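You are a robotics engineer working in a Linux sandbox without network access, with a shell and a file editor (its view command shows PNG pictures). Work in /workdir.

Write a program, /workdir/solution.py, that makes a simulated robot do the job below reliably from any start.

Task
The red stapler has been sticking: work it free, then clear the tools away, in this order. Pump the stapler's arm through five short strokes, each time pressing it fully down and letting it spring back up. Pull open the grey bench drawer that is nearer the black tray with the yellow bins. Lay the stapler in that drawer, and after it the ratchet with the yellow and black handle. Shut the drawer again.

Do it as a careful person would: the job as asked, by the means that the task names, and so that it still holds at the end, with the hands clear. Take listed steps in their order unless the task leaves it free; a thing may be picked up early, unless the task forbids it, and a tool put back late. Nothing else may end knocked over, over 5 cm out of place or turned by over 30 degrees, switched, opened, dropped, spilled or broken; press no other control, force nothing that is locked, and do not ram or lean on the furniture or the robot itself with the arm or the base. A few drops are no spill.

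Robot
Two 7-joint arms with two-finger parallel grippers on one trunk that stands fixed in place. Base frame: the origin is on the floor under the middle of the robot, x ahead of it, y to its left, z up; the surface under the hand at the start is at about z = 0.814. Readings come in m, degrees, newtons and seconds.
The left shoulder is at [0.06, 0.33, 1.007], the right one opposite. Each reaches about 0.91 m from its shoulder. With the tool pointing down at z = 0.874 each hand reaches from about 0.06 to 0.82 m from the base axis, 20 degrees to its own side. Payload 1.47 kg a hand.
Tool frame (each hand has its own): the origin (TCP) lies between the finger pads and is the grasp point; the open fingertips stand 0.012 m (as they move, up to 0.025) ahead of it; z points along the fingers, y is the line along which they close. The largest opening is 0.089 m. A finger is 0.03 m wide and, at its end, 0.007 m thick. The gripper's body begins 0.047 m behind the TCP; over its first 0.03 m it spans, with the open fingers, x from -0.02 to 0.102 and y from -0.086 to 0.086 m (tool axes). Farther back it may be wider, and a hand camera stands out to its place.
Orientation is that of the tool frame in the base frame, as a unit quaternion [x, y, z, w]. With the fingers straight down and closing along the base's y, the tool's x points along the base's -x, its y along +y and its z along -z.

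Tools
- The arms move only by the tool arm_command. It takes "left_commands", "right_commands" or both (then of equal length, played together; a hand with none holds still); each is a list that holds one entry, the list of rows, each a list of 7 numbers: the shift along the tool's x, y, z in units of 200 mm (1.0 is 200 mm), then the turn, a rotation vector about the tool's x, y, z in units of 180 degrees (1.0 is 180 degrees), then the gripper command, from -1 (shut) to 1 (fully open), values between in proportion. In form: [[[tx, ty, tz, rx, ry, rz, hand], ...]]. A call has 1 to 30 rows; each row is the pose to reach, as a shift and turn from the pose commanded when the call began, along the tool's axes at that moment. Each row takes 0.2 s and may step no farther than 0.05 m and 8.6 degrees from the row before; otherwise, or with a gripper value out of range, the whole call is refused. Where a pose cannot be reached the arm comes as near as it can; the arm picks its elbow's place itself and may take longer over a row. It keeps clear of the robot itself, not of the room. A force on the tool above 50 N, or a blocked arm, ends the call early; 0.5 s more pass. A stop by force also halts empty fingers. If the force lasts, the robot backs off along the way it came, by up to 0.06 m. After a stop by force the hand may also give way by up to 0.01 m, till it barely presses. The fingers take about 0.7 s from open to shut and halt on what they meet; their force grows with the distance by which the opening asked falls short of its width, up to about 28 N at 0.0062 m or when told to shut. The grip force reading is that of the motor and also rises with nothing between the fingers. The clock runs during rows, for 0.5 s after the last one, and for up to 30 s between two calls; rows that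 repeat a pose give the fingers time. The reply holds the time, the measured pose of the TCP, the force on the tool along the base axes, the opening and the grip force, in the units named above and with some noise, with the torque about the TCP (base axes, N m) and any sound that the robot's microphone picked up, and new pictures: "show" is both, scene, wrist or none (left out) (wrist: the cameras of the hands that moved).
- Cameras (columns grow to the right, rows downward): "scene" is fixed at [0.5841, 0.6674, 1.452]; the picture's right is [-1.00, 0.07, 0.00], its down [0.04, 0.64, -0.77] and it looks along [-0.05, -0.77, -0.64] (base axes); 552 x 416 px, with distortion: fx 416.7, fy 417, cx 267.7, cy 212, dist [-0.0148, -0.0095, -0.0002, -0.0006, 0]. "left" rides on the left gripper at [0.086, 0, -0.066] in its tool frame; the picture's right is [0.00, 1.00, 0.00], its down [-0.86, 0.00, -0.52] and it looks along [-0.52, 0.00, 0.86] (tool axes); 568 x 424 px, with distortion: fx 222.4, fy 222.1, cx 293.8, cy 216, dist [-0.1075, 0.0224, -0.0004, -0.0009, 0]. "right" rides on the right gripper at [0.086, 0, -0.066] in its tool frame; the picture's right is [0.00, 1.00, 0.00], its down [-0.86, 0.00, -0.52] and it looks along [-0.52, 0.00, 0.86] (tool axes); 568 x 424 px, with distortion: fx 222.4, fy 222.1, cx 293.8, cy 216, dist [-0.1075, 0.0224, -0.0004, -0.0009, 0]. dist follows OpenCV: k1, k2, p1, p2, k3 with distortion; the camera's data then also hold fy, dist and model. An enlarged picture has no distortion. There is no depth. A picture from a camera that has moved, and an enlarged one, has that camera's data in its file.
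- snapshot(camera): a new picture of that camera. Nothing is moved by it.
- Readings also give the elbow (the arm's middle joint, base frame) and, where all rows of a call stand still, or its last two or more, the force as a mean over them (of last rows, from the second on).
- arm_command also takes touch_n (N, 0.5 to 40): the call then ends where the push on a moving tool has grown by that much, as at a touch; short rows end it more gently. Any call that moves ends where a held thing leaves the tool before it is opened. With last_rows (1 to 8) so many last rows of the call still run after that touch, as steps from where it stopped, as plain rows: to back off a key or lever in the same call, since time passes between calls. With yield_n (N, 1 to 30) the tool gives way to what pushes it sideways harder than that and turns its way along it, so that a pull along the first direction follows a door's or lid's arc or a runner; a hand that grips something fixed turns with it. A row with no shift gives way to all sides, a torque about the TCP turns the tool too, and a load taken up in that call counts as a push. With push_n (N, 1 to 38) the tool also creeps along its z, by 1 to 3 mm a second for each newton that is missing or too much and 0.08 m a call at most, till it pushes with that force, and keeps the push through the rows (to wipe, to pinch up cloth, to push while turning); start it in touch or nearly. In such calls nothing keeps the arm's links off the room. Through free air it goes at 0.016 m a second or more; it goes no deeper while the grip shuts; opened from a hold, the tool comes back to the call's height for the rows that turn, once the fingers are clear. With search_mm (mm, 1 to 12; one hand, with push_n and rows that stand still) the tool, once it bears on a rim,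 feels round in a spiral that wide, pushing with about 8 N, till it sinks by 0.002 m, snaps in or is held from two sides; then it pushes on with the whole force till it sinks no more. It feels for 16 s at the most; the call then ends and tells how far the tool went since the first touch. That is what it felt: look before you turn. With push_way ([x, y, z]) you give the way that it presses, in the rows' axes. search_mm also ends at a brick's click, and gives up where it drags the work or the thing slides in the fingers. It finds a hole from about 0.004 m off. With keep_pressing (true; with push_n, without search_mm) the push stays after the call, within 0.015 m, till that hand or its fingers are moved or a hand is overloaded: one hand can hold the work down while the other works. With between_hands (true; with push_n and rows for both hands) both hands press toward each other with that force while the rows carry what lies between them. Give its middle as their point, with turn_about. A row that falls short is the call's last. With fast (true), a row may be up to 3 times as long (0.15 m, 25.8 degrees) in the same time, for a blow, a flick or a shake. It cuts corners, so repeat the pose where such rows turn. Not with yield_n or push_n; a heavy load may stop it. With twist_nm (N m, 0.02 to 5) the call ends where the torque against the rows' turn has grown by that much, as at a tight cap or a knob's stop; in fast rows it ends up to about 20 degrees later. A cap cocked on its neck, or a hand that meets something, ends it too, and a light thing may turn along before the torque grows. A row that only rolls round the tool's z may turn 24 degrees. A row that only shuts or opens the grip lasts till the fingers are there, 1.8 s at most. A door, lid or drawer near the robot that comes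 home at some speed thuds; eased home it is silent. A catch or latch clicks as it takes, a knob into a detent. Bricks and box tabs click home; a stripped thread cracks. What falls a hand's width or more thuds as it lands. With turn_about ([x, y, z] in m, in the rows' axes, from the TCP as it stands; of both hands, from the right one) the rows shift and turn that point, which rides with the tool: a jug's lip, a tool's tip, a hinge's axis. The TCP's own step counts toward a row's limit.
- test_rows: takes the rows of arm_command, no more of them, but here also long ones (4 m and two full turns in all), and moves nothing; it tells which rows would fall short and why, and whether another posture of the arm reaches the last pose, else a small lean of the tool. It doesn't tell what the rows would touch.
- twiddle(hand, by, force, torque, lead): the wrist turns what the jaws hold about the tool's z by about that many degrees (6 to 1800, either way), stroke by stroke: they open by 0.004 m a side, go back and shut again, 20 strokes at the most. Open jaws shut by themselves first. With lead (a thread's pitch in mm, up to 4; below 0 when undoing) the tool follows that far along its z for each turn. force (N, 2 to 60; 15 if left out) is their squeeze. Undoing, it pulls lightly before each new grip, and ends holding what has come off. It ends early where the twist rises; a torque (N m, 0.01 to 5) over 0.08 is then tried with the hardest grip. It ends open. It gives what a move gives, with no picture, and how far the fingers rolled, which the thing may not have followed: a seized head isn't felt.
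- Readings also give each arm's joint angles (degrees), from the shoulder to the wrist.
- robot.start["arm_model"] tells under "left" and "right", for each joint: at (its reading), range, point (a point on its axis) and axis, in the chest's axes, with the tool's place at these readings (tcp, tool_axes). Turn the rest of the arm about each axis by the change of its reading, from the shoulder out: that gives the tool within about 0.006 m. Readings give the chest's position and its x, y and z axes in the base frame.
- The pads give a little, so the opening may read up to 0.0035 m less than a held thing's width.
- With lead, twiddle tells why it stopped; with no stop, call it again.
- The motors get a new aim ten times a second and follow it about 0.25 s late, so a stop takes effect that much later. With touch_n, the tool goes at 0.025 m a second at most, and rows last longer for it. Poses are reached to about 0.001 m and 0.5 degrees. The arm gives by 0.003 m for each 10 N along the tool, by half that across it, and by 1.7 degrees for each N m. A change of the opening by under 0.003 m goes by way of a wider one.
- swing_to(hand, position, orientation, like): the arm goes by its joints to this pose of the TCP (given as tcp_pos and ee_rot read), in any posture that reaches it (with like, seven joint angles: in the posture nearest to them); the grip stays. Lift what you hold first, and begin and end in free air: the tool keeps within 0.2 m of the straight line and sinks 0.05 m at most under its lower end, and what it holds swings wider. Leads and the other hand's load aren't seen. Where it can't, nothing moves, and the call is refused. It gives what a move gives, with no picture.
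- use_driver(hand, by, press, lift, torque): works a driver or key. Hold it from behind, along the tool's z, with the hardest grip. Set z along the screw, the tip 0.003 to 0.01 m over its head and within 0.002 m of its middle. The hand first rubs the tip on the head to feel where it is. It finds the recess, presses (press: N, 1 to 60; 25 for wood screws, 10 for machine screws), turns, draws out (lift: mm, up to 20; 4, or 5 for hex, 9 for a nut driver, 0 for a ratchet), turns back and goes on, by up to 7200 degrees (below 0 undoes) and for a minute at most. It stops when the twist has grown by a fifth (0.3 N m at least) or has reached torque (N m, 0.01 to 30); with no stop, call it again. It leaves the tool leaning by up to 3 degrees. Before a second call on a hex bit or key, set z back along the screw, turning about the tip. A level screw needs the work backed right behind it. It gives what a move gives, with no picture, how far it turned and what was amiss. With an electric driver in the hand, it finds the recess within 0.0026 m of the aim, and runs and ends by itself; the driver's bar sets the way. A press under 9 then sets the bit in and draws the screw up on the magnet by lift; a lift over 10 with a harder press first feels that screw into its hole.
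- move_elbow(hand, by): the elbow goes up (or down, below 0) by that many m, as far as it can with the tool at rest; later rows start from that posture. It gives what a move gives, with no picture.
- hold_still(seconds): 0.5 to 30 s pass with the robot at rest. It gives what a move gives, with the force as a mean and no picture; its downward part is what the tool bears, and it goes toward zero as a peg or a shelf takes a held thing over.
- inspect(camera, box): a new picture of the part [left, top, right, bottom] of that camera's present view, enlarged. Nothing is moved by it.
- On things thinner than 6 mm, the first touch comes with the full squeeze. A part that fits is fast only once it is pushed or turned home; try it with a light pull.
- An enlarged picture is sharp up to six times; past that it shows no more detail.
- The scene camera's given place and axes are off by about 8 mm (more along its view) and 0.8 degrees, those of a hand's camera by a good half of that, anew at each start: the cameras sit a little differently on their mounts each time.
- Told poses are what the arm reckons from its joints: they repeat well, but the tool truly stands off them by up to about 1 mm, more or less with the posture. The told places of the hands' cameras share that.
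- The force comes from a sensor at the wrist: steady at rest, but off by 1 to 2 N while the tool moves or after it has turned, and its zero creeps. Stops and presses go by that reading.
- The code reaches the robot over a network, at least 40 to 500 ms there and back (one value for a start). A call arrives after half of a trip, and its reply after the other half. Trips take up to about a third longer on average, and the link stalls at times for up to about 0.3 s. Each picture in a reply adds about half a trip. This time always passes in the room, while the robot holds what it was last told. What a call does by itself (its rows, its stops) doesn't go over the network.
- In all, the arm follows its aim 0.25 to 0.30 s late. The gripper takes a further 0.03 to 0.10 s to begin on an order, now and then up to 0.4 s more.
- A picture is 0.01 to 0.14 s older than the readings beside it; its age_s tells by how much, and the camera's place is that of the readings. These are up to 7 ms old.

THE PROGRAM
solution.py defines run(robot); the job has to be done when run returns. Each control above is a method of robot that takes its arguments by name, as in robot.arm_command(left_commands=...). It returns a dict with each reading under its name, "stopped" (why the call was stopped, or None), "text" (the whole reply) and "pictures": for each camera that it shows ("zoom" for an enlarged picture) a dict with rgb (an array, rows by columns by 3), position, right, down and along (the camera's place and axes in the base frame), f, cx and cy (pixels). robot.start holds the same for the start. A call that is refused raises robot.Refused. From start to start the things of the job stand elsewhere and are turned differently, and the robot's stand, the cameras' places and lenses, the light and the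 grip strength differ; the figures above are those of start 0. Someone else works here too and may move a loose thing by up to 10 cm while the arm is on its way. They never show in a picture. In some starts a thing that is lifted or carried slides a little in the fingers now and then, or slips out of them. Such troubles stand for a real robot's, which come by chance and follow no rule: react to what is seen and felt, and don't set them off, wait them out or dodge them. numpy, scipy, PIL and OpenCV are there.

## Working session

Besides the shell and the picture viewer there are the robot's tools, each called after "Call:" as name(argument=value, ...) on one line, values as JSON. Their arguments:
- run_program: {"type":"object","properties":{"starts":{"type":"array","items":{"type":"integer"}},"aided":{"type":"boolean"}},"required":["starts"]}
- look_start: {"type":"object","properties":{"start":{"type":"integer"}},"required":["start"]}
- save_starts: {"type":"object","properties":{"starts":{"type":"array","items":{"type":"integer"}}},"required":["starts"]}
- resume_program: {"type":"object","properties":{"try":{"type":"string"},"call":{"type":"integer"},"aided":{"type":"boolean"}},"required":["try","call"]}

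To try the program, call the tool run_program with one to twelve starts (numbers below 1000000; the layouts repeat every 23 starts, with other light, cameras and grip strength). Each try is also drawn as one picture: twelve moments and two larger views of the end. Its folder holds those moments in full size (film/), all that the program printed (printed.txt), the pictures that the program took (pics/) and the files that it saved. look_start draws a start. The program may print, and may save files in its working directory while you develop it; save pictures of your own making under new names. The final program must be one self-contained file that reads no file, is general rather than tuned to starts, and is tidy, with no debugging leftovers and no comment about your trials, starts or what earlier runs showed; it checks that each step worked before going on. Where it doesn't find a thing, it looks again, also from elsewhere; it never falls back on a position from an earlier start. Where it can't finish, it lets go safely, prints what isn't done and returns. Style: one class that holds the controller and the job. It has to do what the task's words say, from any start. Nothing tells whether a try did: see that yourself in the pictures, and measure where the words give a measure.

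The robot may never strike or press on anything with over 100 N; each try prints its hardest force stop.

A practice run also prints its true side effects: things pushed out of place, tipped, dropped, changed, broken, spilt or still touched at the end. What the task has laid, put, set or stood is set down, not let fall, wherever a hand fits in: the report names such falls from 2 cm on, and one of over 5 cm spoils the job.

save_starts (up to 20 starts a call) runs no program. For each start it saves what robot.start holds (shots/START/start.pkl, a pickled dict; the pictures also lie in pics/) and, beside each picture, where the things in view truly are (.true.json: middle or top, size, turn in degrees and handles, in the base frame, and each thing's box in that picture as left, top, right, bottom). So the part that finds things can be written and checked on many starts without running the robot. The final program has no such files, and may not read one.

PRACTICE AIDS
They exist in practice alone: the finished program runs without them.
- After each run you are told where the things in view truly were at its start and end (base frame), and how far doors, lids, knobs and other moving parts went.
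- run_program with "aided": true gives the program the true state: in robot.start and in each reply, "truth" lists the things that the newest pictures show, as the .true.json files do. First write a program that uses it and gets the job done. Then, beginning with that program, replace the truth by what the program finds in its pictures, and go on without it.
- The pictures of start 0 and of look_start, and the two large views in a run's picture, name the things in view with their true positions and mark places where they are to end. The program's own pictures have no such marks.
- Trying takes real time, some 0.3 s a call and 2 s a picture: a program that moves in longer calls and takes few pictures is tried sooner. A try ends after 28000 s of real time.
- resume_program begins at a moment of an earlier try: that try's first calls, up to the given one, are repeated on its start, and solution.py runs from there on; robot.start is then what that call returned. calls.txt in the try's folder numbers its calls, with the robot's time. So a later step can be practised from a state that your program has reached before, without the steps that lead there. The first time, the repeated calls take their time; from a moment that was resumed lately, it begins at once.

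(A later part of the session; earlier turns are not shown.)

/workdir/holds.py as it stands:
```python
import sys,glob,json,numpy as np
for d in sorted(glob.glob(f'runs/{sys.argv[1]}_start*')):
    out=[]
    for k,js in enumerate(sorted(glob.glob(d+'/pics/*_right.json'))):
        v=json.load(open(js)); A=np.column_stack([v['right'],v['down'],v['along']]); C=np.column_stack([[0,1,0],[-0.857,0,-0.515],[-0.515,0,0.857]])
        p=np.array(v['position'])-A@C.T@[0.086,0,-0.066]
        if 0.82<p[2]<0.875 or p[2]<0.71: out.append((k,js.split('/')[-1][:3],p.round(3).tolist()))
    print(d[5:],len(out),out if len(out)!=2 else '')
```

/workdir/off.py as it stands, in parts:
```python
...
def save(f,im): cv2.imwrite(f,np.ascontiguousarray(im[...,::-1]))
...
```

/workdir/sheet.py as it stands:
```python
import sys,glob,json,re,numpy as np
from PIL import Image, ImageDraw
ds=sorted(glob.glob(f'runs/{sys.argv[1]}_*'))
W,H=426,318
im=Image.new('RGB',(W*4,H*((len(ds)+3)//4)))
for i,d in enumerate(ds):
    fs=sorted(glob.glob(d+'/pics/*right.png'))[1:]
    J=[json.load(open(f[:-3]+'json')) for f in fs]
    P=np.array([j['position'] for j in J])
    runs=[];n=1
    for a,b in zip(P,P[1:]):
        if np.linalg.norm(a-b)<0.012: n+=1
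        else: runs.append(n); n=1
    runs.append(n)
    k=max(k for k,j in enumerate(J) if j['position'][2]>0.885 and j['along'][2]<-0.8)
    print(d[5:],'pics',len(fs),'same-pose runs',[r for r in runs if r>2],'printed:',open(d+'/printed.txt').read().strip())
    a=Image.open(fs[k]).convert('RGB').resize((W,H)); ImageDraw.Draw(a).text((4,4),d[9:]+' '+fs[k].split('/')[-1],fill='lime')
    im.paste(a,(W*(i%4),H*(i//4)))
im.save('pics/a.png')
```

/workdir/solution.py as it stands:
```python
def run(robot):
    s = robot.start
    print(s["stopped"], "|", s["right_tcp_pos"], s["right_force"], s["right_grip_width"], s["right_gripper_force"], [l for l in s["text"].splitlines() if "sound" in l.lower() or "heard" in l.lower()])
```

Call:
resume_program(try="048_start424", call=75)

```text
start 424: the program ran to its end; ended at 163 s after 0 calls; force stops 0; side effects: stapler arm is still touched; picture: runs/049_start424/film.png
truly, at the start (base frame, m): stapler arm middle [0.836, -0.107, 0.867], turned to -0.0 degrees (shut 0.0, open 9.0); right bench drawer middle [0.706, 0.181, 0.679], slid to 0.0 (shut 0.0, open 0.36); stapler middle [0.835, -0.108, 0.842], turned 40.0 degrees; ratchet middle [0.695, -0.261, 0.842], turned -34.0 degrees; scale power key middle [0.622, 0.14, 0.869], slid to -0.0 (shut 0.0, open 0.002); tare key middle [0.622, 0.1, 0.869], slid to -0.0 (shut 0.0, open 0.002)
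truly, at the end (base frame, m): stapler arm middle [0.467, 0.23, 0.7], turned to 3.9 degrees (shut 0.0, open 9.0); right bench drawer middle [0.485, 0.181, 0.679], slid to 0.2208 (shut 0.0, open 0.36); stapler middle [0.467, 0.229, 0.678], turned -33.0 degrees; bench drawer2 top [0.577, 0.181, 0.649], turned -90.0 degrees; ratchet middle [0.695, -0.261, 0.842], turned -34.0 degrees; cross screwdriver middle [0.464, 0.271, 0.664], turned -93.0 degrees; spanner middle [0.394, 0.281, 0.653], turned -87.0 degrees; pliers middle [0.486, 0.059, 0.657], turned -86.0 degrees; hex key middle [0.394, 0.061, 0.651], turned -90.0 degrees; scale power key middle [0.622, 0.14, 0.869], slid to -0.0 (shut 0.0, open 0.002); tare key middle [0.622, 0.1, 0.869], slid to -0.0 (shut 0.0, open 0.002); parts scale middle [0.725, 0.215, 0.863], turned -90.0 degrees; bolt middle [0.658, 0.457, 0.839], turned 66.0 degrees; bolt middle [0.693, 0.447, 0.839], turned -89.0 degrees; bolt middle [0.684, 0.507, 0.839], turned -176.0 degrees; bolt stock bin middle [0.716, 0.465, 0.889], turned 90.0 degrees
truly, parts that move: stapler arm turns from 0 (shut) to 9 (open) degrees: -0 at the start, -0 to 9 on the way, 3.9 at the end; right bench drawer slides from 0 (shut) to 360 (open) mm: 0 at the start, 0 to 220.8 on the way, 220.8 at the end; scale power key slides from 0 (shut) to 2 (open) mm: -0 at the start, -0 to -0 on the way, -0 at the end; tare key slides from 0 (shut) to 2 (open) mm: -0 at the start, -0 to -0 on the way, -0 at the end; remote power key slides from 0 (shut) to 2 (open) mm: -0 at the start, -0 to -0 on the way, -0 at the end; lift key slides from 0 (shut) to 2 (open) mm: -0 at the start, -0 to -0 on the way, -0 at the end; go key slides from 0 (shut) to 2 (open) mm: -0 at the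 start, -0 to -0 on the way, -0 at the end
stopped in row 8 (right hand): the force on the tool changed by as much as was asked; the commanded pose now lies on the row's line, as far along as the tool got | [0.4571, 0.2366, 0.7321] [0.6, -0.8, 2.5] 0.036 27.7 []
```

Call:
resume_program(try="048_start424", call=77)

```text
start 424: the program ran to its end; ended at 167 s after 0 calls; force stops 0; side effects: stapler arm is still touched; picture: runs/050_start424/film.png
truly, at the start (base frame, m): stapler arm middle [0.836, -0.107, 0.867], turned to -0.0 degrees (shut 0.0, open 9.0); right bench drawer middle [0.706, 0.181, 0.679], slid to 0.0 (shut 0.0, open 0.36); stapler middle [0.835, -0.108, 0.842], turned 40.0 degrees; ratchet middle [0.695, -0.261, 0.842], turned -34.0 degrees; scale power key middle [0.622, 0.14, 0.869], slid to -0.0 (shut 0.0, open 0.002); tare key middle [0.622, 0.1, 0.869], slid to -0.0 (shut 0.0, open 0.002)
truly, at the end (base frame, m): stapler arm middle [0.468, 0.231, 0.695], turned to 7.1 degrees (shut 0.0, open 9.0); right bench drawer middle [0.485, 0.181, 0.679], slid to 0.2208 (shut 0.0, open 0.36); stapler middle [0.467, 0.23, 0.678], turned -33.0 degrees; bench drawer2 top [0.577, 0.181, 0.649], turned -90.0 degrees; ratchet middle [0.695, -0.261, 0.842], turned -34.0 degrees; cross screwdriver middle [0.464, 0.271, 0.664], turned -93.0 degrees; spanner middle [0.394, 0.281, 0.653], turned -87.0 degrees; pliers middle [0.486, 0.059, 0.657], turned -86.0 degrees; hex key middle [0.394, 0.061, 0.651], turned -90.0 degrees; bolt middle [0.658, 0.457, 0.839], turned 66.0 degrees; parts scale middle [0.725, 0.215, 0.863], turned -90.0 degrees; bolt middle [0.693, 0.447, 0.839], turned -89.0 degrees; bolt stock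 bin middle [0.716, 0.465, 0.889], turned 90.0 degrees; bolt middle [0.744, 0.471, 0.839], turned 176.0 degrees; bolt middle [0.789, 0.424, 0.839], turned 178.0 degrees; nut middle [0.63, 0.623, 0.844], turned 25.0 degrees
truly, parts that move: stapler arm turns from 0 (shut) to 9 (open) degrees: -0 at the start, -0 to 7.1 on the way, 7.1 at the end; right bench drawer slides from 0 (shut) to 360 (open) mm: 0 at the start, 0 to 220.8 on the way, 220.8 at the end; scale power key slides from 0 (shut) to 2 (open) mm: -0 at the start, -0 to -0 on the way, -0 at the end; tare key slides from 0 (shut) to 2 (open) mm: -0 at the start, -0 to -0 on the way, -0 at the end
stopped in row 5 (right hand): the force on the tool changed by as much as was asked; the commanded pose now lies on the row's line, as far along as the tool got | [0.4572, 0.2379, 0.7282] [0.7, -2.2, 4.3] 0.036 27.7 []
```

```bash
cd /workdir && cp sol_final_v7.py solution.py && cmp solution.py runs/048_start423/solution.py && echo restored
```

```text
restored
```

Call:
run_program(starts=[435,436,437,438,439,440,441,442,443,444,445])

```text
start 435: the program ran to its end; ended at 273 s after 134 calls; force stops 0; side effects: none; picture: runs/051_start435/film.png
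truly, at the start (base frame, m): stapler arm middle [0.805, -0.231, 0.867], turned to -0.0 degrees (shut 0.0, open 9.0); right bench drawer middle [0.945, 0.018, 0.679], slid to 0.0 (shut 0.0, open 0.36); stapler middle [0.806, -0.232, 0.842], turned 128.0 degrees; ratchet middle [0.557, -0.187, 0.842], turned -134.0 degrees; parts bin middle [0.568, -0.45, 0.877], turned -135.0 degrees; parts bin middle [0.449, -0.568, 0.877], turned -134.0 degrees
truly, at the end (base frame, m): stapler arm middle [0.935, -0.14, 0.69], turned to -0.0 degrees (shut 0.0, open 9.0); right bench drawer middle [0.945, 0.018, 0.679], slid to 0.0 (shut 0.0, open 0.36); parts bin middle [0.449, -0.568, 0.877], turned -134.0 degrees; parts bin middle [0.568, -0.45, 0.877], turned -135.0 degrees
truly, parts that move: stapler arm turns from 0 (shut) to 9 (open) degrees: -0 at the start, -0 to 9 on the way, -0 at the end; right bench drawer slides from 0 (shut) to 360 (open) mm: 0 at the start, 0 to 348 on the way, 0 at the end; remote power key slides from 0 (shut) to 2 (open) mm: -0 at the start, -0 to -0 on the way, -0 at the end; tare key slides from 0 (shut) to 2 (open) mm: -0 at the start, -0 to -0 on the way, -0 at the end; down key slides from 0 (shut) to 2 (open) mm: -0 at the start, -0 to -0 on the way, -0 at the end; lift key slides from 0 (shut) to 2 (open) mm: -0 at the start, -0 to -0 on the way, -0 at the end; come key slides from 0 (shut) to 2 (open) mm: -0 at the start, -0 to -0 on the way, -0 at the end; scale power key slides from 0 (shut) to 2 (open) mm: -0 at the start, -0 to -0 on the way, -0 at the end

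start 436: the program ran to its end; ended at 294 s after 149 calls; force stops 0; side effects: none; picture: runs/051_start436/film.png
truly, at the start (base frame, m): stapler arm middle [0.593, -0.507, 0.867], turned to -0.0 degrees (shut 0.0, open 9.0); right bench drawer middle [0.698, -0.23, 0.679], slid to 0.0 (shut 0.0, open 0.36); stapler middle [0.593, -0.508, 0.842], turned 101.0 degrees; ratchet middle [0.695, -0.733, 0.842], turned 8.0 degrees; parts bin middle [0.321, -0.698, 0.877], turned -135.0 degrees; tare key middle [0.582, -0.228, 0.869], slid to -0.0 (shut 0.0, open 0.002); scale power key middle [0.61, -0.2, 0.869], slid to -0.0 (shut 0.0, open 0.002)
truly, at the end (base frame, m): stapler arm middle [0.827, -0.191, 0.69], turned to -0.0 degrees (shut 0.0, open 9.0); right bench drawer middle [0.698, -0.23, 0.679], slid to -0.0 (shut 0.0, open 0.36); stapler middle [0.829, -0.191, 0.665], turned -180.0 degrees; ratchet middle [0.72, -0.329, 0.665], turned 60.0 degrees; parts bin middle [0.321, -0.698, 0.877], turned -135.0 degrees; parts bin middle [0.202, -0.815, 0.877], turned -134.0 degrees
truly, parts that move: stapler arm turns from 0 (shut) to 9 (open) degrees: -0 at the start, -0 to 9 on the way, -0 at the end; right bench drawer slides from 0 (shut) to 360 (open) mm: 0 at the start, 0 to 325 on the way, -0 at the end; tare key slides from 0 (shut) to 2 (open) mm: -0 at the start, -0 to -0 on the way, -0 at the end; scale power key slides from 0 (shut) to 2 (open) mm: -0 at the start, -0 to -0 on the way, -0 at the end; remote power key slides from 0 (shut) to 2 (open) mm: -0 at the start, -0 to -0 on the way, -0 at the end; down key slides from 0 (shut) to 2 (open) mm: -0 at the start, -0 to -0 on the way, -0 at the end; lift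 key slides from 0 (shut) to 2 (open) mm: -0 at the start, -0 to -0 on the way, -0 at the end; come key slides from 0 (shut) to 2 (open) mm: -0 at the start, -0 to -0 on the way, -0 at the end

start 437: the program ran to its end; ended at 284 s after 136 calls; force stops 0; side effects: none; picture: runs/051_start437/film.png
truly, at the start (base frame, m): stapler arm middle [0.636, -0.138, 0.867], turned to -0.0 degrees (shut 0.0, open 9.0); right bench drawer middle [0.875, -0.053, 0.679], slid to 0.0 (shut 0.0, open 0.36); stapler middle [0.636, -0.139, 0.842], turned 75.0 degrees; ratchet middle [0.738, -0.373, 0.842], turned 112.0 degrees; parts bin middle [0.378, -0.638, 0.877], turned -134.0 degrees; parts bin middle [0.497, -0.521, 0.877], turned -135.0 degrees
truly, at the end (base frame, m): stapler arm middle [0.884, -0.201, 0.69], turned to -0.0 degrees (shut 0.0, open 9.0); right bench drawer middle [0.875, -0.053, 0.679], slid to -0.0 (shut 0.0, open 0.36); ratchet middle [0.76, -0.079, 0.665], turned -119.0 degrees; parts bin middle [0.378, -0.638, 0.877], turned -134.0 degrees; parts bin middle [0.497, -0.521, 0.877], turned -135.0 degrees
truly, parts that move: stapler arm turns from 0 (shut) to 9 (open) degrees: -0 at the start, -0 to 9 on the way, -0 at the end; right bench drawer slides from 0 (shut) to 360 (open) mm: 0 at the start, 0 to 346.3 on the way, -0 at the end; tare key slides from 0 (shut) to 2 (open) mm: -0 at the start, -0 to -0 on the way, -0 at the end; scale power key slides from 0 (shut) to 2 (open) mm: -0 at the start, -0 to -0 on the way, -0 at the end; remote power key slides from 0 (shut) to 2 (open) mm: -0 at the start, -0 to -0 on the way, -0 at the end; down key slides from 0 (shut) to 2 (open) mm: -0 at the start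, -0 to -0 on the way, -0 at the end; lift key slides from 0 (shut) to 2 (open) mm: -0 at the start, -0 to -0 on the way, -0 at the end; come key slides from 0 (shut) to 2 (open) mm: -0 at the start, -0 to -0 on the way, -0 at the end

start 438: the program ran to its end; ended at 247 s after 127 calls; force stops 0; side effects: none; picture: runs/051_start438/film.png
truly, at the start (base frame, m): stapler arm middle [0.722, -0.348, 0.867], turned to -0.0 degrees (shut 0.0, open 9.0); right bench drawer middle [0.945, -0.053, 0.679], slid to 0.0 (shut 0.0, open 0.36); stapler middle [0.723, -0.349, 0.842], turned 172.0 degrees; ratchet middle [0.627, -0.21, 0.842], turned 38.0 degrees; parts bin middle [0.449, -0.638, 0.877], turned -134.0 degrees; parts bin middle [0.568, -0.521, 0.877], turned -135.0 degrees
truly, at the end (base frame, m): stapler arm middle [0.937, -0.187, 0.69], turned to -0.0 degrees (shut 0.0, open 9.0); right bench drawer middle [0.945, -0.053, 0.679], slid to -0.0 (shut 0.0, open 0.36); parts bin middle [0.449, -0.638, 0.877], turned -134.0 degrees; parts bin middle [0.568, -0.521, 0.877], turned -135.0 degrees
truly, parts that move: stapler arm turns from 0 (shut) to 9 (open) degrees: -0 at the start, -0 to 9 on the way, -0 at the end; right bench drawer slides from 0 (shut) to 360 (open) mm: 0 at the start, 0 to 343.5 on the way, -0 at the end; tare key slides from 0 (shut) to 2 (open) mm: -0 at the start, -0 to -0 on the way, -0 at the end; scale power key slides from 0 (shut) to 2 (open) mm: -0 at the start, -0 to -0 on the way, -0 at the end; remote power key slides from 0 (shut) to 2 (open) mm: -0 at the start, -0 to -0 on the way, -0 at the end; down key slides from 0 (shut) to 2 (open) mm: -0 at the start, -0 to -0 on the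 way, -0 at the end; lift key slides from 0 (shut) to 2 (open) mm: -0 at the start, -0 to -0 on the way, -0 at the end; come key slides from 0 (shut) to 2 (open) mm: -0 at the start, -0 to -0 on the way, -0 at the end

start 439: the program ran to its end; ended at 242 s after 121 calls; force stops 0; side effects: none; picture: runs/051_start439/film.png
truly, at the start (base frame, m): stapler arm middle [0.764, -0.137, 0.867], turned to -0.0 degrees (shut 0.0, open 9.0); right bench drawer middle [0.981, -0.018, 0.679], slid to 0.0 (shut 0.0, open 0.36); stapler middle [0.763, -0.136, 0.842], turned -15.0 degrees; ratchet middle [0.627, -0.28, 0.842], turned 147.0 degrees
truly, at the end (base frame, m): stapler arm middle [0.961, -0.164, 0.69], turned to -0.0 degrees (shut 0.0, open 9.0); right bench drawer middle [0.981, -0.018, 0.679], slid to -0.0 (shut 0.0, open 0.36); ratchet middle [0.866, -0.04, 0.665], turned -120.0 degrees; parts bin middle [0.484, -0.603, 0.877], turned -134.0 degrees; parts bin middle [0.603, -0.486, 0.877], turned -135.0 degrees
truly, parts that move: stapler arm turns from 0 (shut) to 9 (open) degrees: -0 at the start, -0 to 9 on the way, -0 at the end; right bench drawer slides from 0 (shut) to 360 (open) mm: 0 at the start, 0 to 345.4 on the way, -0 at the end; tare key slides from 0 (shut) to 2 (open) mm: -0 at the start, -0 to -0 on the way, -0 at the end; scale power key slides from 0 (shut) to 2 (open) mm: -0 at the start, -0 to -0 on the way, -0 at the end; remote power key slides from 0 (shut) to 2 (open) mm: -0 at the start, -0 to -0 on the way, -0 at the end; down key slides from 0 (shut) to 2 (open) mm: -0 at the start, -0 to -0 on the way, -0 at the end; lift key slides from 0 (shut) to 2 (open) mm: -0 at the start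, -0 to -0 on the way, -0 at the end; come key slides from 0 (shut) to 2 (open) mm: -0 at the start, -0 to -0 on the way, -0 at the end

start 440: the program ran to its end; ended at 237 s after 113 calls; force stops 0; side effects: none; picture: runs/051_start440/film.png
truly, at the start (base frame, m): stapler arm middle [0.628, -0.317, 0.867], turned to -0.0 degrees (shut 0.0, open 9.0); right bench drawer middle [0.875, -0.053, 0.679], slid to 0.0 (shut 0.0, open 0.36); stapler middle [0.628, -0.318, 0.842], turned 74.0 degrees; ratchet middle [0.798, -0.505, 0.842], turned 86.0 degrees; parts bin middle [0.378, -0.638, 0.877], turned -134.0 degrees; parts bin middle [0.497, -0.521, 0.877], turned -135.0 degrees
truly, at the end (base frame, m): stapler arm middle [0.879, -0.197, 0.69], turned to -0.0 degrees (shut 0.0, open 9.0); right bench drawer middle [0.875, -0.053, 0.679], slid to -0.0 (shut 0.0, open 0.36); parts bin middle [0.378, -0.638, 0.877], turned -134.0 degrees; parts bin middle [0.497, -0.521, 0.877], turned -135.0 degrees
truly, parts that move: stapler arm turns from 0 (shut) to 9 (open) degrees: -0 at the start, -0 to 9 on the way, -0 at the end; right bench drawer slides from 0 (shut) to 360 (open) mm: 0 at the start, 0 to 347.3 on the way, -0 at the end; tare key slides from 0 (shut) to 2 (open) mm: -0 at the start, -0 to -0 on the way, -0 at the end; scale power key slides from 0 (shut) to 2 (open) mm: -0 at the start, -0 to -0 on the way, -0 at the end; remote power key slides from 0 (shut) to 2 (open) mm: -0 at the start, -0 to -0 on the way, -0 at the end; down key slides from 0 (shut) to 2 (open) mm: -0 at the start, -0 to -0 on the way, -0 at the end; lift key slides from 0 (shut) to 2 (open) mm: -0 at the start, -0 to -0 on the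 way, -0 at the end; come key slides from 0 (shut) to 2 (open) mm: -0 at the start, -0 to -0 on the way, -0 at the end

start 441: the program ran to its end; ended at 255 s after 124 calls; force stops 0; side effects: none; picture: runs/051_start441/film.png
truly, at the start (base frame, m): stapler arm middle [0.919, -0.38, 0.867], turned to -0.0 degrees (shut 0.0, open 9.0); right bench drawer middle [0.91, -0.018, 0.679], slid to 0.0 (shut 0.0, open 0.36); stapler middle [0.917, -0.38, 0.842], turned -5.0 degrees; ratchet middle [0.65, -0.242, 0.842], turned 70.0 degrees; parts bin middle [0.533, -0.486, 0.877], turned -135.0 degrees; parts bin middle [0.414, -0.603, 0.877], turned -134.0 degrees
truly, at the end (base frame, m): stapler arm middle [0.977, -0.11, 0.69], turned to -0.0 degrees (shut 0.0, open 9.0); right bench drawer middle [0.91, -0.018, 0.679], slid to 0.0 (shut 0.0, open 0.36); parts bin middle [0.414, -0.603, 0.877], turned -134.0 degrees; parts bin middle [0.533, -0.486, 0.877], turned -135.0 degrees
truly, parts that move: stapler arm turns from 0 (shut) to 9 (open) degrees: -0 at the start, -0 to 9 on the way, -0 at the end; right bench drawer slides from 0 (shut) to 360 (open) mm: 0 at the start, 0 to 346.7 on the way, 0 at the end; tare key slides from 0 (shut) to 2 (open) mm: -0 at the start, -0 to -0 on the way, -0 at the end; scale power key slides from 0 (shut) to 2 (open) mm: -0 at the start, -0 to -0 on the way, -0 at the end; remote power key slides from 0 (shut) to 2 (open) mm: -0 at the start, -0 to -0 on the way, -0 at the end; down key slides from 0 (shut) to 2 (open) mm: -0 at the start, -0 to -0 on the way, -0 at the end; lift key slides from 0 (shut) to 2 (open) mm: -0 at the start, -0 to -0 on the way, -0 at the end; come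 key slides from 0 (shut) to 2 (open) mm: -0 at the start, -0 to -0 on the way, -0 at the end

start 442: the program ran to its end; ended at 238 s after 118 calls; force stops 0; side effects: none; picture: runs/051_start442/film.png
truly, at the start (base frame, m): stapler arm middle [0.631, -0.367, 0.867], turned to -0.0 degrees (shut 0.0, open 9.0); right bench drawer middle [0.91, -0.088, 0.679], slid to 0.0 (shut 0.0, open 0.36); stapler middle [0.632, -0.366, 0.842], turned -122.0 degrees; ratchet middle [0.757, -0.467, 0.842], turned 146.0 degrees; parts bin middle [0.414, -0.674, 0.877], turned -134.0 degrees; parts bin middle [0.533, -0.556, 0.877], turned -135.0 degrees
truly, at the end (base frame, m): stapler arm middle [0.912, -0.232, 0.69], turned to -0.0 degrees (shut 0.0, open 9.0); right bench drawer middle [0.91, -0.088, 0.679], slid to -0.0 (shut 0.0, open 0.36); parts bin middle [0.414, -0.674, 0.877], turned -134.0 degrees; parts bin middle [0.533, -0.556, 0.877], turned -135.0 degrees
truly, parts that move: stapler arm turns from 0 (shut) to 9 (open) degrees: -0 at the start, -0 to 9 on the way, -0 at the end; right bench drawer slides from 0 (shut) to 360 (open) mm: 0 at the start, 0 to 343.7 on the way, -0 at the end; tare key slides from 0 (shut) to 2 (open) mm: -0 at the start, -0 to -0 on the way, -0 at the end; scale power key slides from 0 (shut) to 2 (open) mm: -0 at the start, -0 to -0 on the way, -0 at the end; remote power key slides from 0 (shut) to 2 (open) mm: -0 at the start, -0 to -0 on the way, -0 at the end; down key slides from 0 (shut) to 2 (open) mm: -0 at the start, -0 to -0 on the way, -0 at the end; lift key slides from 0 (shut) to 2 (open) mm: -0 at the start, -0 to -0 on the way, -0 at the end

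start 443: the program ran to its end; ended at 266 s after 115 calls; force stops 0; side effects: none; picture: runs/051_start443/film.png
truly, at the start (base frame, m): stapler arm middle [0.655, -0.266, 0.867], turned to -0.0 degrees (shut 0.0, open 9.0); right bench drawer middle [0.839, -0.018, 0.679], slid to 0.0 (shut 0.0, open 0.36); stapler middle [0.656, -0.266, 0.842], turned -174.0 degrees; ratchet middle [0.554, -0.21, 0.842], turned 50.0 degrees; parts bin middle [0.343, -0.603, 0.877], turned -134.0 degrees; parts bin middle [0.462, -0.486, 0.877], turned -135.0 degrees
truly, at the end (base frame, m): stapler arm middle [0.84, -0.162, 0.69], turned to -0.0 degrees (shut 0.0, open 9.0); right bench drawer middle [0.839, -0.018, 0.679], slid to 0.0 (shut 0.0, open 0.36); parts bin middle [0.343, -0.603, 0.877], turned -134.0 degrees; parts bin middle [0.462, -0.486, 0.877], turned -135.0 degrees
truly, parts that move: stapler arm turns from 0 (shut) to 9 (open) degrees: -0 at the start, -0 to 9 on the way, -0 at the end; right bench drawer slides from 0 (shut) to 360 (open) mm: 0 at the start, 0 to 346.7 on the way, 0 at the end; tare key slides from 0 (shut) to 2 (open) mm: -0 at the start, -0 to -0 on the way, -0 at the end; remote power key slides from 0 (shut) to 2 (open) mm: -0 at the start, -0 to -0 on the way, -0 at the end; down key slides from 0 (shut) to 2 (open) mm: -0 at the start, -0 to -0 on the way, -0 at the end; scale power key slides from 0 (shut) to 2 (open) mm: -0 at the start, -0 to -0 on the way, -0 at the end; lift key slides from 0 (shut) to 2 (open) mm: -0 at the start, -0 to -0 on the way, -0 at the end; come key slides from 0 (shut) to 2 (open) mm: -0 at the start, -0 to -0 on the way, -0 at the end

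start 444: the program ran to its end; ended at 243 s after 120 calls; force stops 0; side effects: none; picture: runs/051_start444/film.png
truly, at the start (base frame, m): stapler arm middle [0.749, -0.349, 0.867], turned to -0.0 degrees (shut 0.0, open 9.0); right bench drawer middle [0.839, -0.088, 0.679], slid to 0.0 (shut 0.0, open 0.36); stapler middle [0.75, -0.35, 0.842], turned 139.0 degrees; ratchet middle [0.656, -0.401, 0.842], turned 137.0 degrees; parts bin middle [0.462, -0.556, 0.877], turned -135.0 degrees; tare key middle [0.723, -0.086, 0.869], slid to -0.0 (shut 0.0, open 0.002)
truly, at the end (base frame, m): stapler arm middle [0.92, -0.112, 0.69], turned to -0.0 degrees (shut 0.0, open 9.0); right bench drawer middle [0.839, -0.088, 0.679], slid to -0.0 (shut 0.0, open 0.36); parts bin middle [0.462, -0.556, 0.877], turned -135.0 degrees; parts bin middle [0.343, -0.674, 0.877], turned -134.0 degrees
truly, parts that move: stapler arm turns from 0 (shut) to 9 (open) degrees: -0 at the start, -0 to 9 on the way, -0 at the end; right bench drawer slides from 0 (shut) to 360 (open) mm: 0 at the start, 0 to 346.2 on the way, -0 at the end; tare key slides from 0 (shut) to 2 (open) mm: -0 at the start, -0 to -0 on the way, -0 at the end; scale power key slides from 0 (shut) to 2 (open) mm: -0 at the start, -0 to -0 on the way, -0 at the end; remote power key slides from 0 (shut) to 2 (open) mm: -0 at the start, -0 to -0 on the way, -0 at the end; down key slides from 0 (shut) to 2 (open) mm: -0 at the start, -0 to -0 on the way, -0 at the end; lift key slides from 0 (shut) to 2 (open) mm: -0 at the start, -0 to -0 on the way, -0 at the end; come key slides from 0 (shut) to 2 (open) mm: -0 at the start, -0 to -0 on the way, -0 at the end

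start 445: the program ran to its end; ended at 252 s after 126 calls; force stops 0; side effects: none; picture: runs/051_start445/film.png
truly, at the start (base frame, m): stapler arm middle [0.735, -0.183, 0.867], turned to -0.0 degrees (shut 0.0, open 9.0); right bench drawer middle [0.91, 0.053, 0.679], slid to 0.0 (shut 0.0, open 0.36); stapler middle [0.734, -0.182, 0.842], turned -12.0 degrees; ratchet middle [0.611, -0.222, 0.842], turned 150.0 degrees; parts bin middle [0.414, -0.532, 0.877], turned -134.0 degrees; parts bin middle [0.533, -0.415, 0.877], turned -135.0 degrees; rugged tablet middle [0.577, -0.998, 1.021], turned -135.0 degrees; clamp lever middle [0.511, -1.017, 0.93], turned to 0.0 degrees (shut 0.0, open 75.0); tablet holder middle [0.584, -1.006, 0.912], slid to -0.0 (shut 0.0, open 0.06)
truly, at the end (base frame, m): stapler arm middle [0.896, -0.1, 0.69], turned to -0.0 degrees (shut 0.0, open 9.0); right bench drawer middle [0.91, 0.053, 0.679], slid to -0.0 (shut 0.0, open 0.36); parts bin middle [0.414, -0.532, 0.877], turned -134.0 degrees; parts bin middle [0.533, -0.415, 0.877], turned -135.0 degrees
truly, parts that move: stapler arm turns from 0 (shut) to 9 (open) degrees: -0 at the start, -0 to 9 on the way, -0 at the end; right bench drawer slides from 0 (shut) to 360 (open) mm: 0 at the start, 0 to 340.4 on the way, -0 at the end; clamp lever turns from 0 (shut) to 75 (open) degrees: 0 at the start, 0 to 0 on the way, 0 at the end; tablet holder slides from 0 (shut) to 60 (open) mm: -0 at the start, -0 to -0 on the way, -0 at the end; tare key slides from 0 (shut) to 2 (open) mm: -0 at the start, -0 to -0 on the way, -0 at the end; remote power key slides from 0 (shut) to 2 (open) mm: -0 at the start, -0 to -0 on the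 way, -0 at the end; scale power key slides from 0 (shut) to 2 (open) mm: -0 at the start, -0 to -0 on the way, -0 at the end; down key slides from 0 (shut) to 2 (open) mm: -0 at the start, -0 to -0 on the way, -0 at the end
```

```bash
cd /workdir && python3 holds.py 051; python3 sheet.py 051
```

```text
051_start435 3 [(18, '091', [0.8, -0.224, 0.859]), (22, '114', [0.531, -0.215, 0.855]), (26, '128', [0.534, -0.214, 0.855])]
051_start436 3 [(18, '103', [0.595, -0.504, 0.852]), (22, '127', [0.722, -0.729, 0.857]), (27, '145', [0.543, -0.366, 0.853])]
051_start437 4 [(16, '082', [0.639, -0.132, 0.853]), (20, '104', [0.726, -0.339, 0.853]), (24, '118', [0.721, -0.297, 0.853]), (28, '132', [0.691, -0.218, 0.853])]
051_start438 3 [(16, '084', [0.718, -0.349, 0.854]), (20, '109', [0.654, -0.19, 0.856]), (24, '123', [0.649, -0.194, 0.856])]
051_start439 2 
051_start440 2 
051_start441 3 [(16, '080', [0.913, -0.38, 0.862]), (20, '104', [0.659, -0.215, 0.856]), (24, '118', [0.657, -0.216, 0.856])]
051_start442 2 
051_start443 2 
051_start444 2 
051_start445 3 [(16, '086', [0.737, -0.182, 0.858]), (19, '099', [0.817, -0.21, 0.855]), (23, '121', [0.575, -0.202, 0.855])]
051_start435 pics 27 same-pose runs [6] printed: 
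051_start436 pics 30 same-pose runs [6] printed: 
051_start437 pics 29 same-pose runs [6] printed: 
051_start438 pics 25 same-pose runs [6] printed: 
051_start439 pics 23 same-pose runs [6] printed: 
051_start440 pics 21 same-pose runs [6] printed: 
051_start441 pics 25 same-pose runs [6] printed: 
051_start442 pics 21 same-pose runs [6] printed: 
051_start443 pics 21 same-pose runs [6] printed: 
051_start444 pics 23 same-pose runs [6] printed: 
051_start445 pics 24 same-pose runs [6] printed: 
```

View /workdir/pics/a.png

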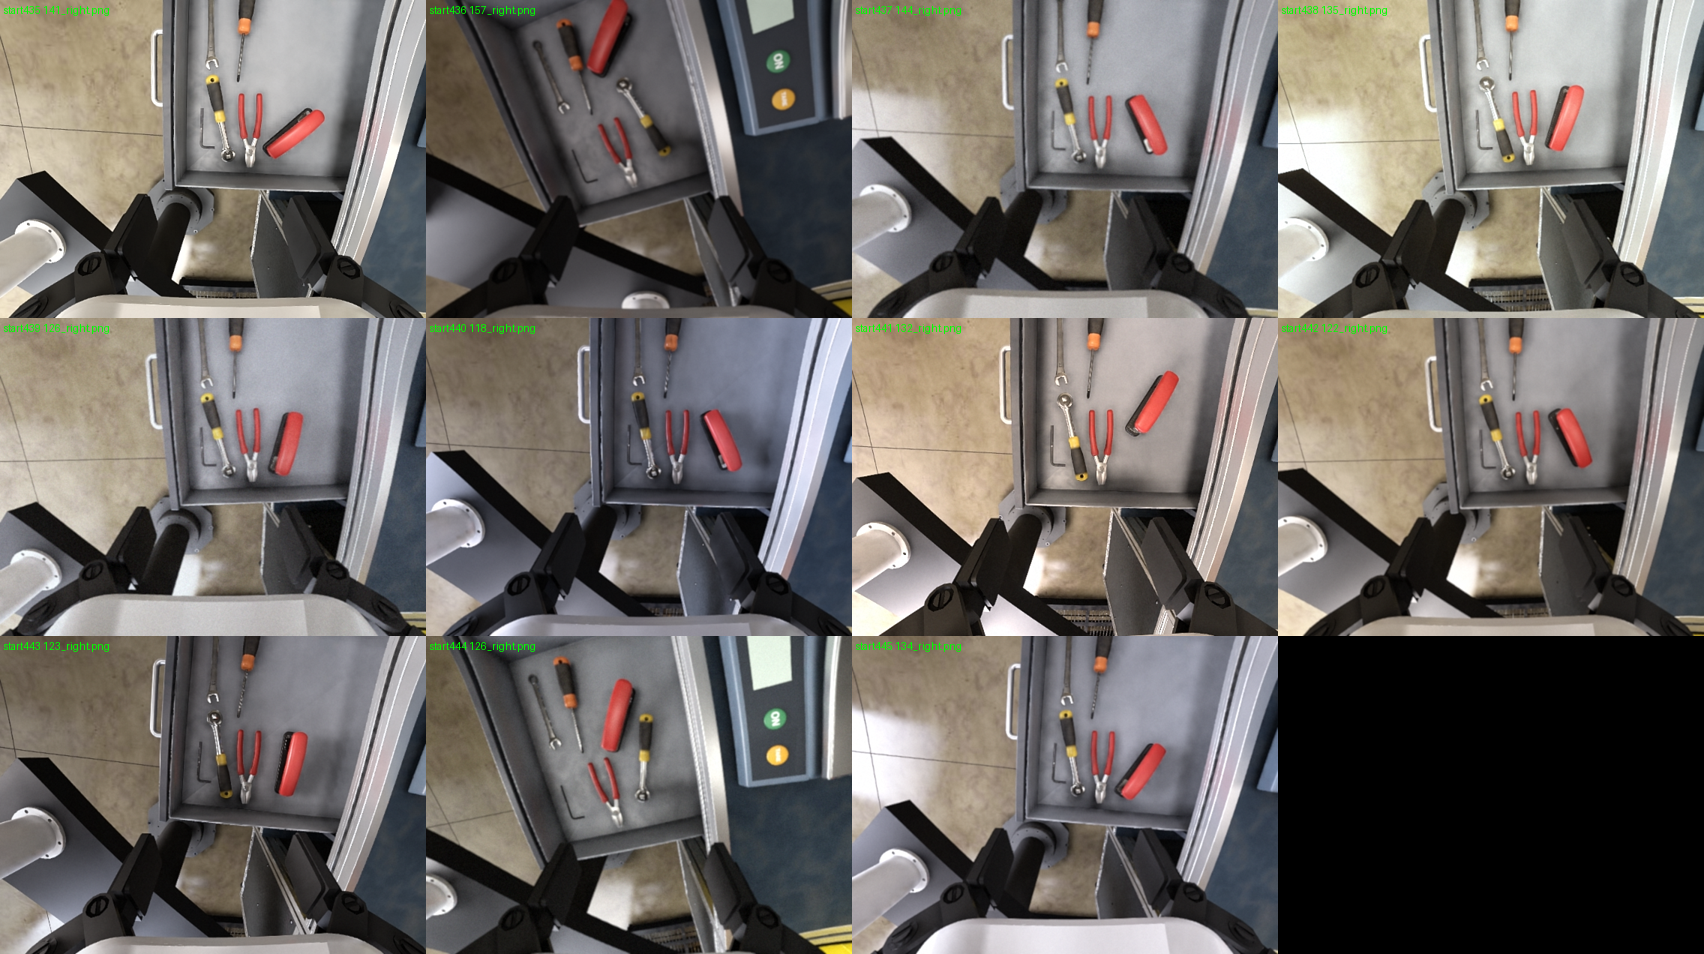

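```bash
cd /workdir && python3 - <<'E'
import glob
from PIL import Image, ImageDraw
L=[('048',423,20),('048',425,16),('051',435,22),('051',436,22),('051',437,20),('051',437,24),('051',438,20),('051',441,20),('051',445,16)]
W,H=240,179
im=Image.new('RGB',(W*6,H*5))
for i,(r,s,k) in enumerate(L):
    fs=sorted(glob.glob(f'runs/{r}_start{s}/pics/*_right.png'))
    for j,f in enumerate([fs[k-2],fs[k],fs[k+1]]):
        a=Image.open(f).convert('RGB').resize((W,H)); ImageDraw.Draw(a).text((4,4),f'{s} '+f.split('/')[-1][:3],fill='lime')
        im.paste(a,(W*(3*(i%2)+j),H*(i//2)))
im.save('pics/b.png')
E
cmp solution.py sol_final_v7.py && echo final-in-place; grep -nE "truth|pickle|open\(|imwrite|\.save\(" solution.py; awk 'length>120' solution.py | wc -l
```

```text
final-in-place
0
```

View /workdir/pics/b.png

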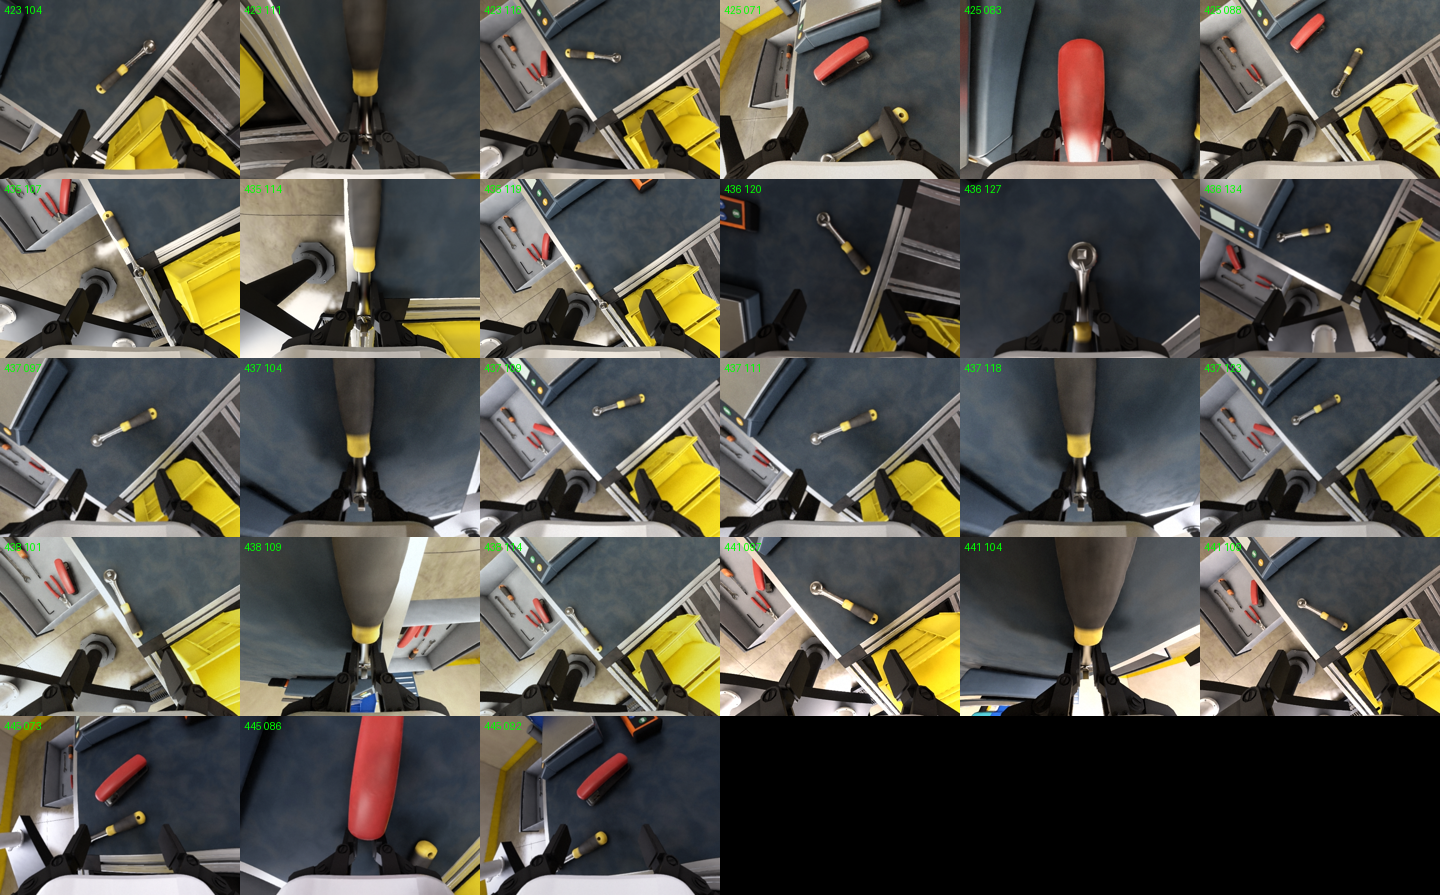

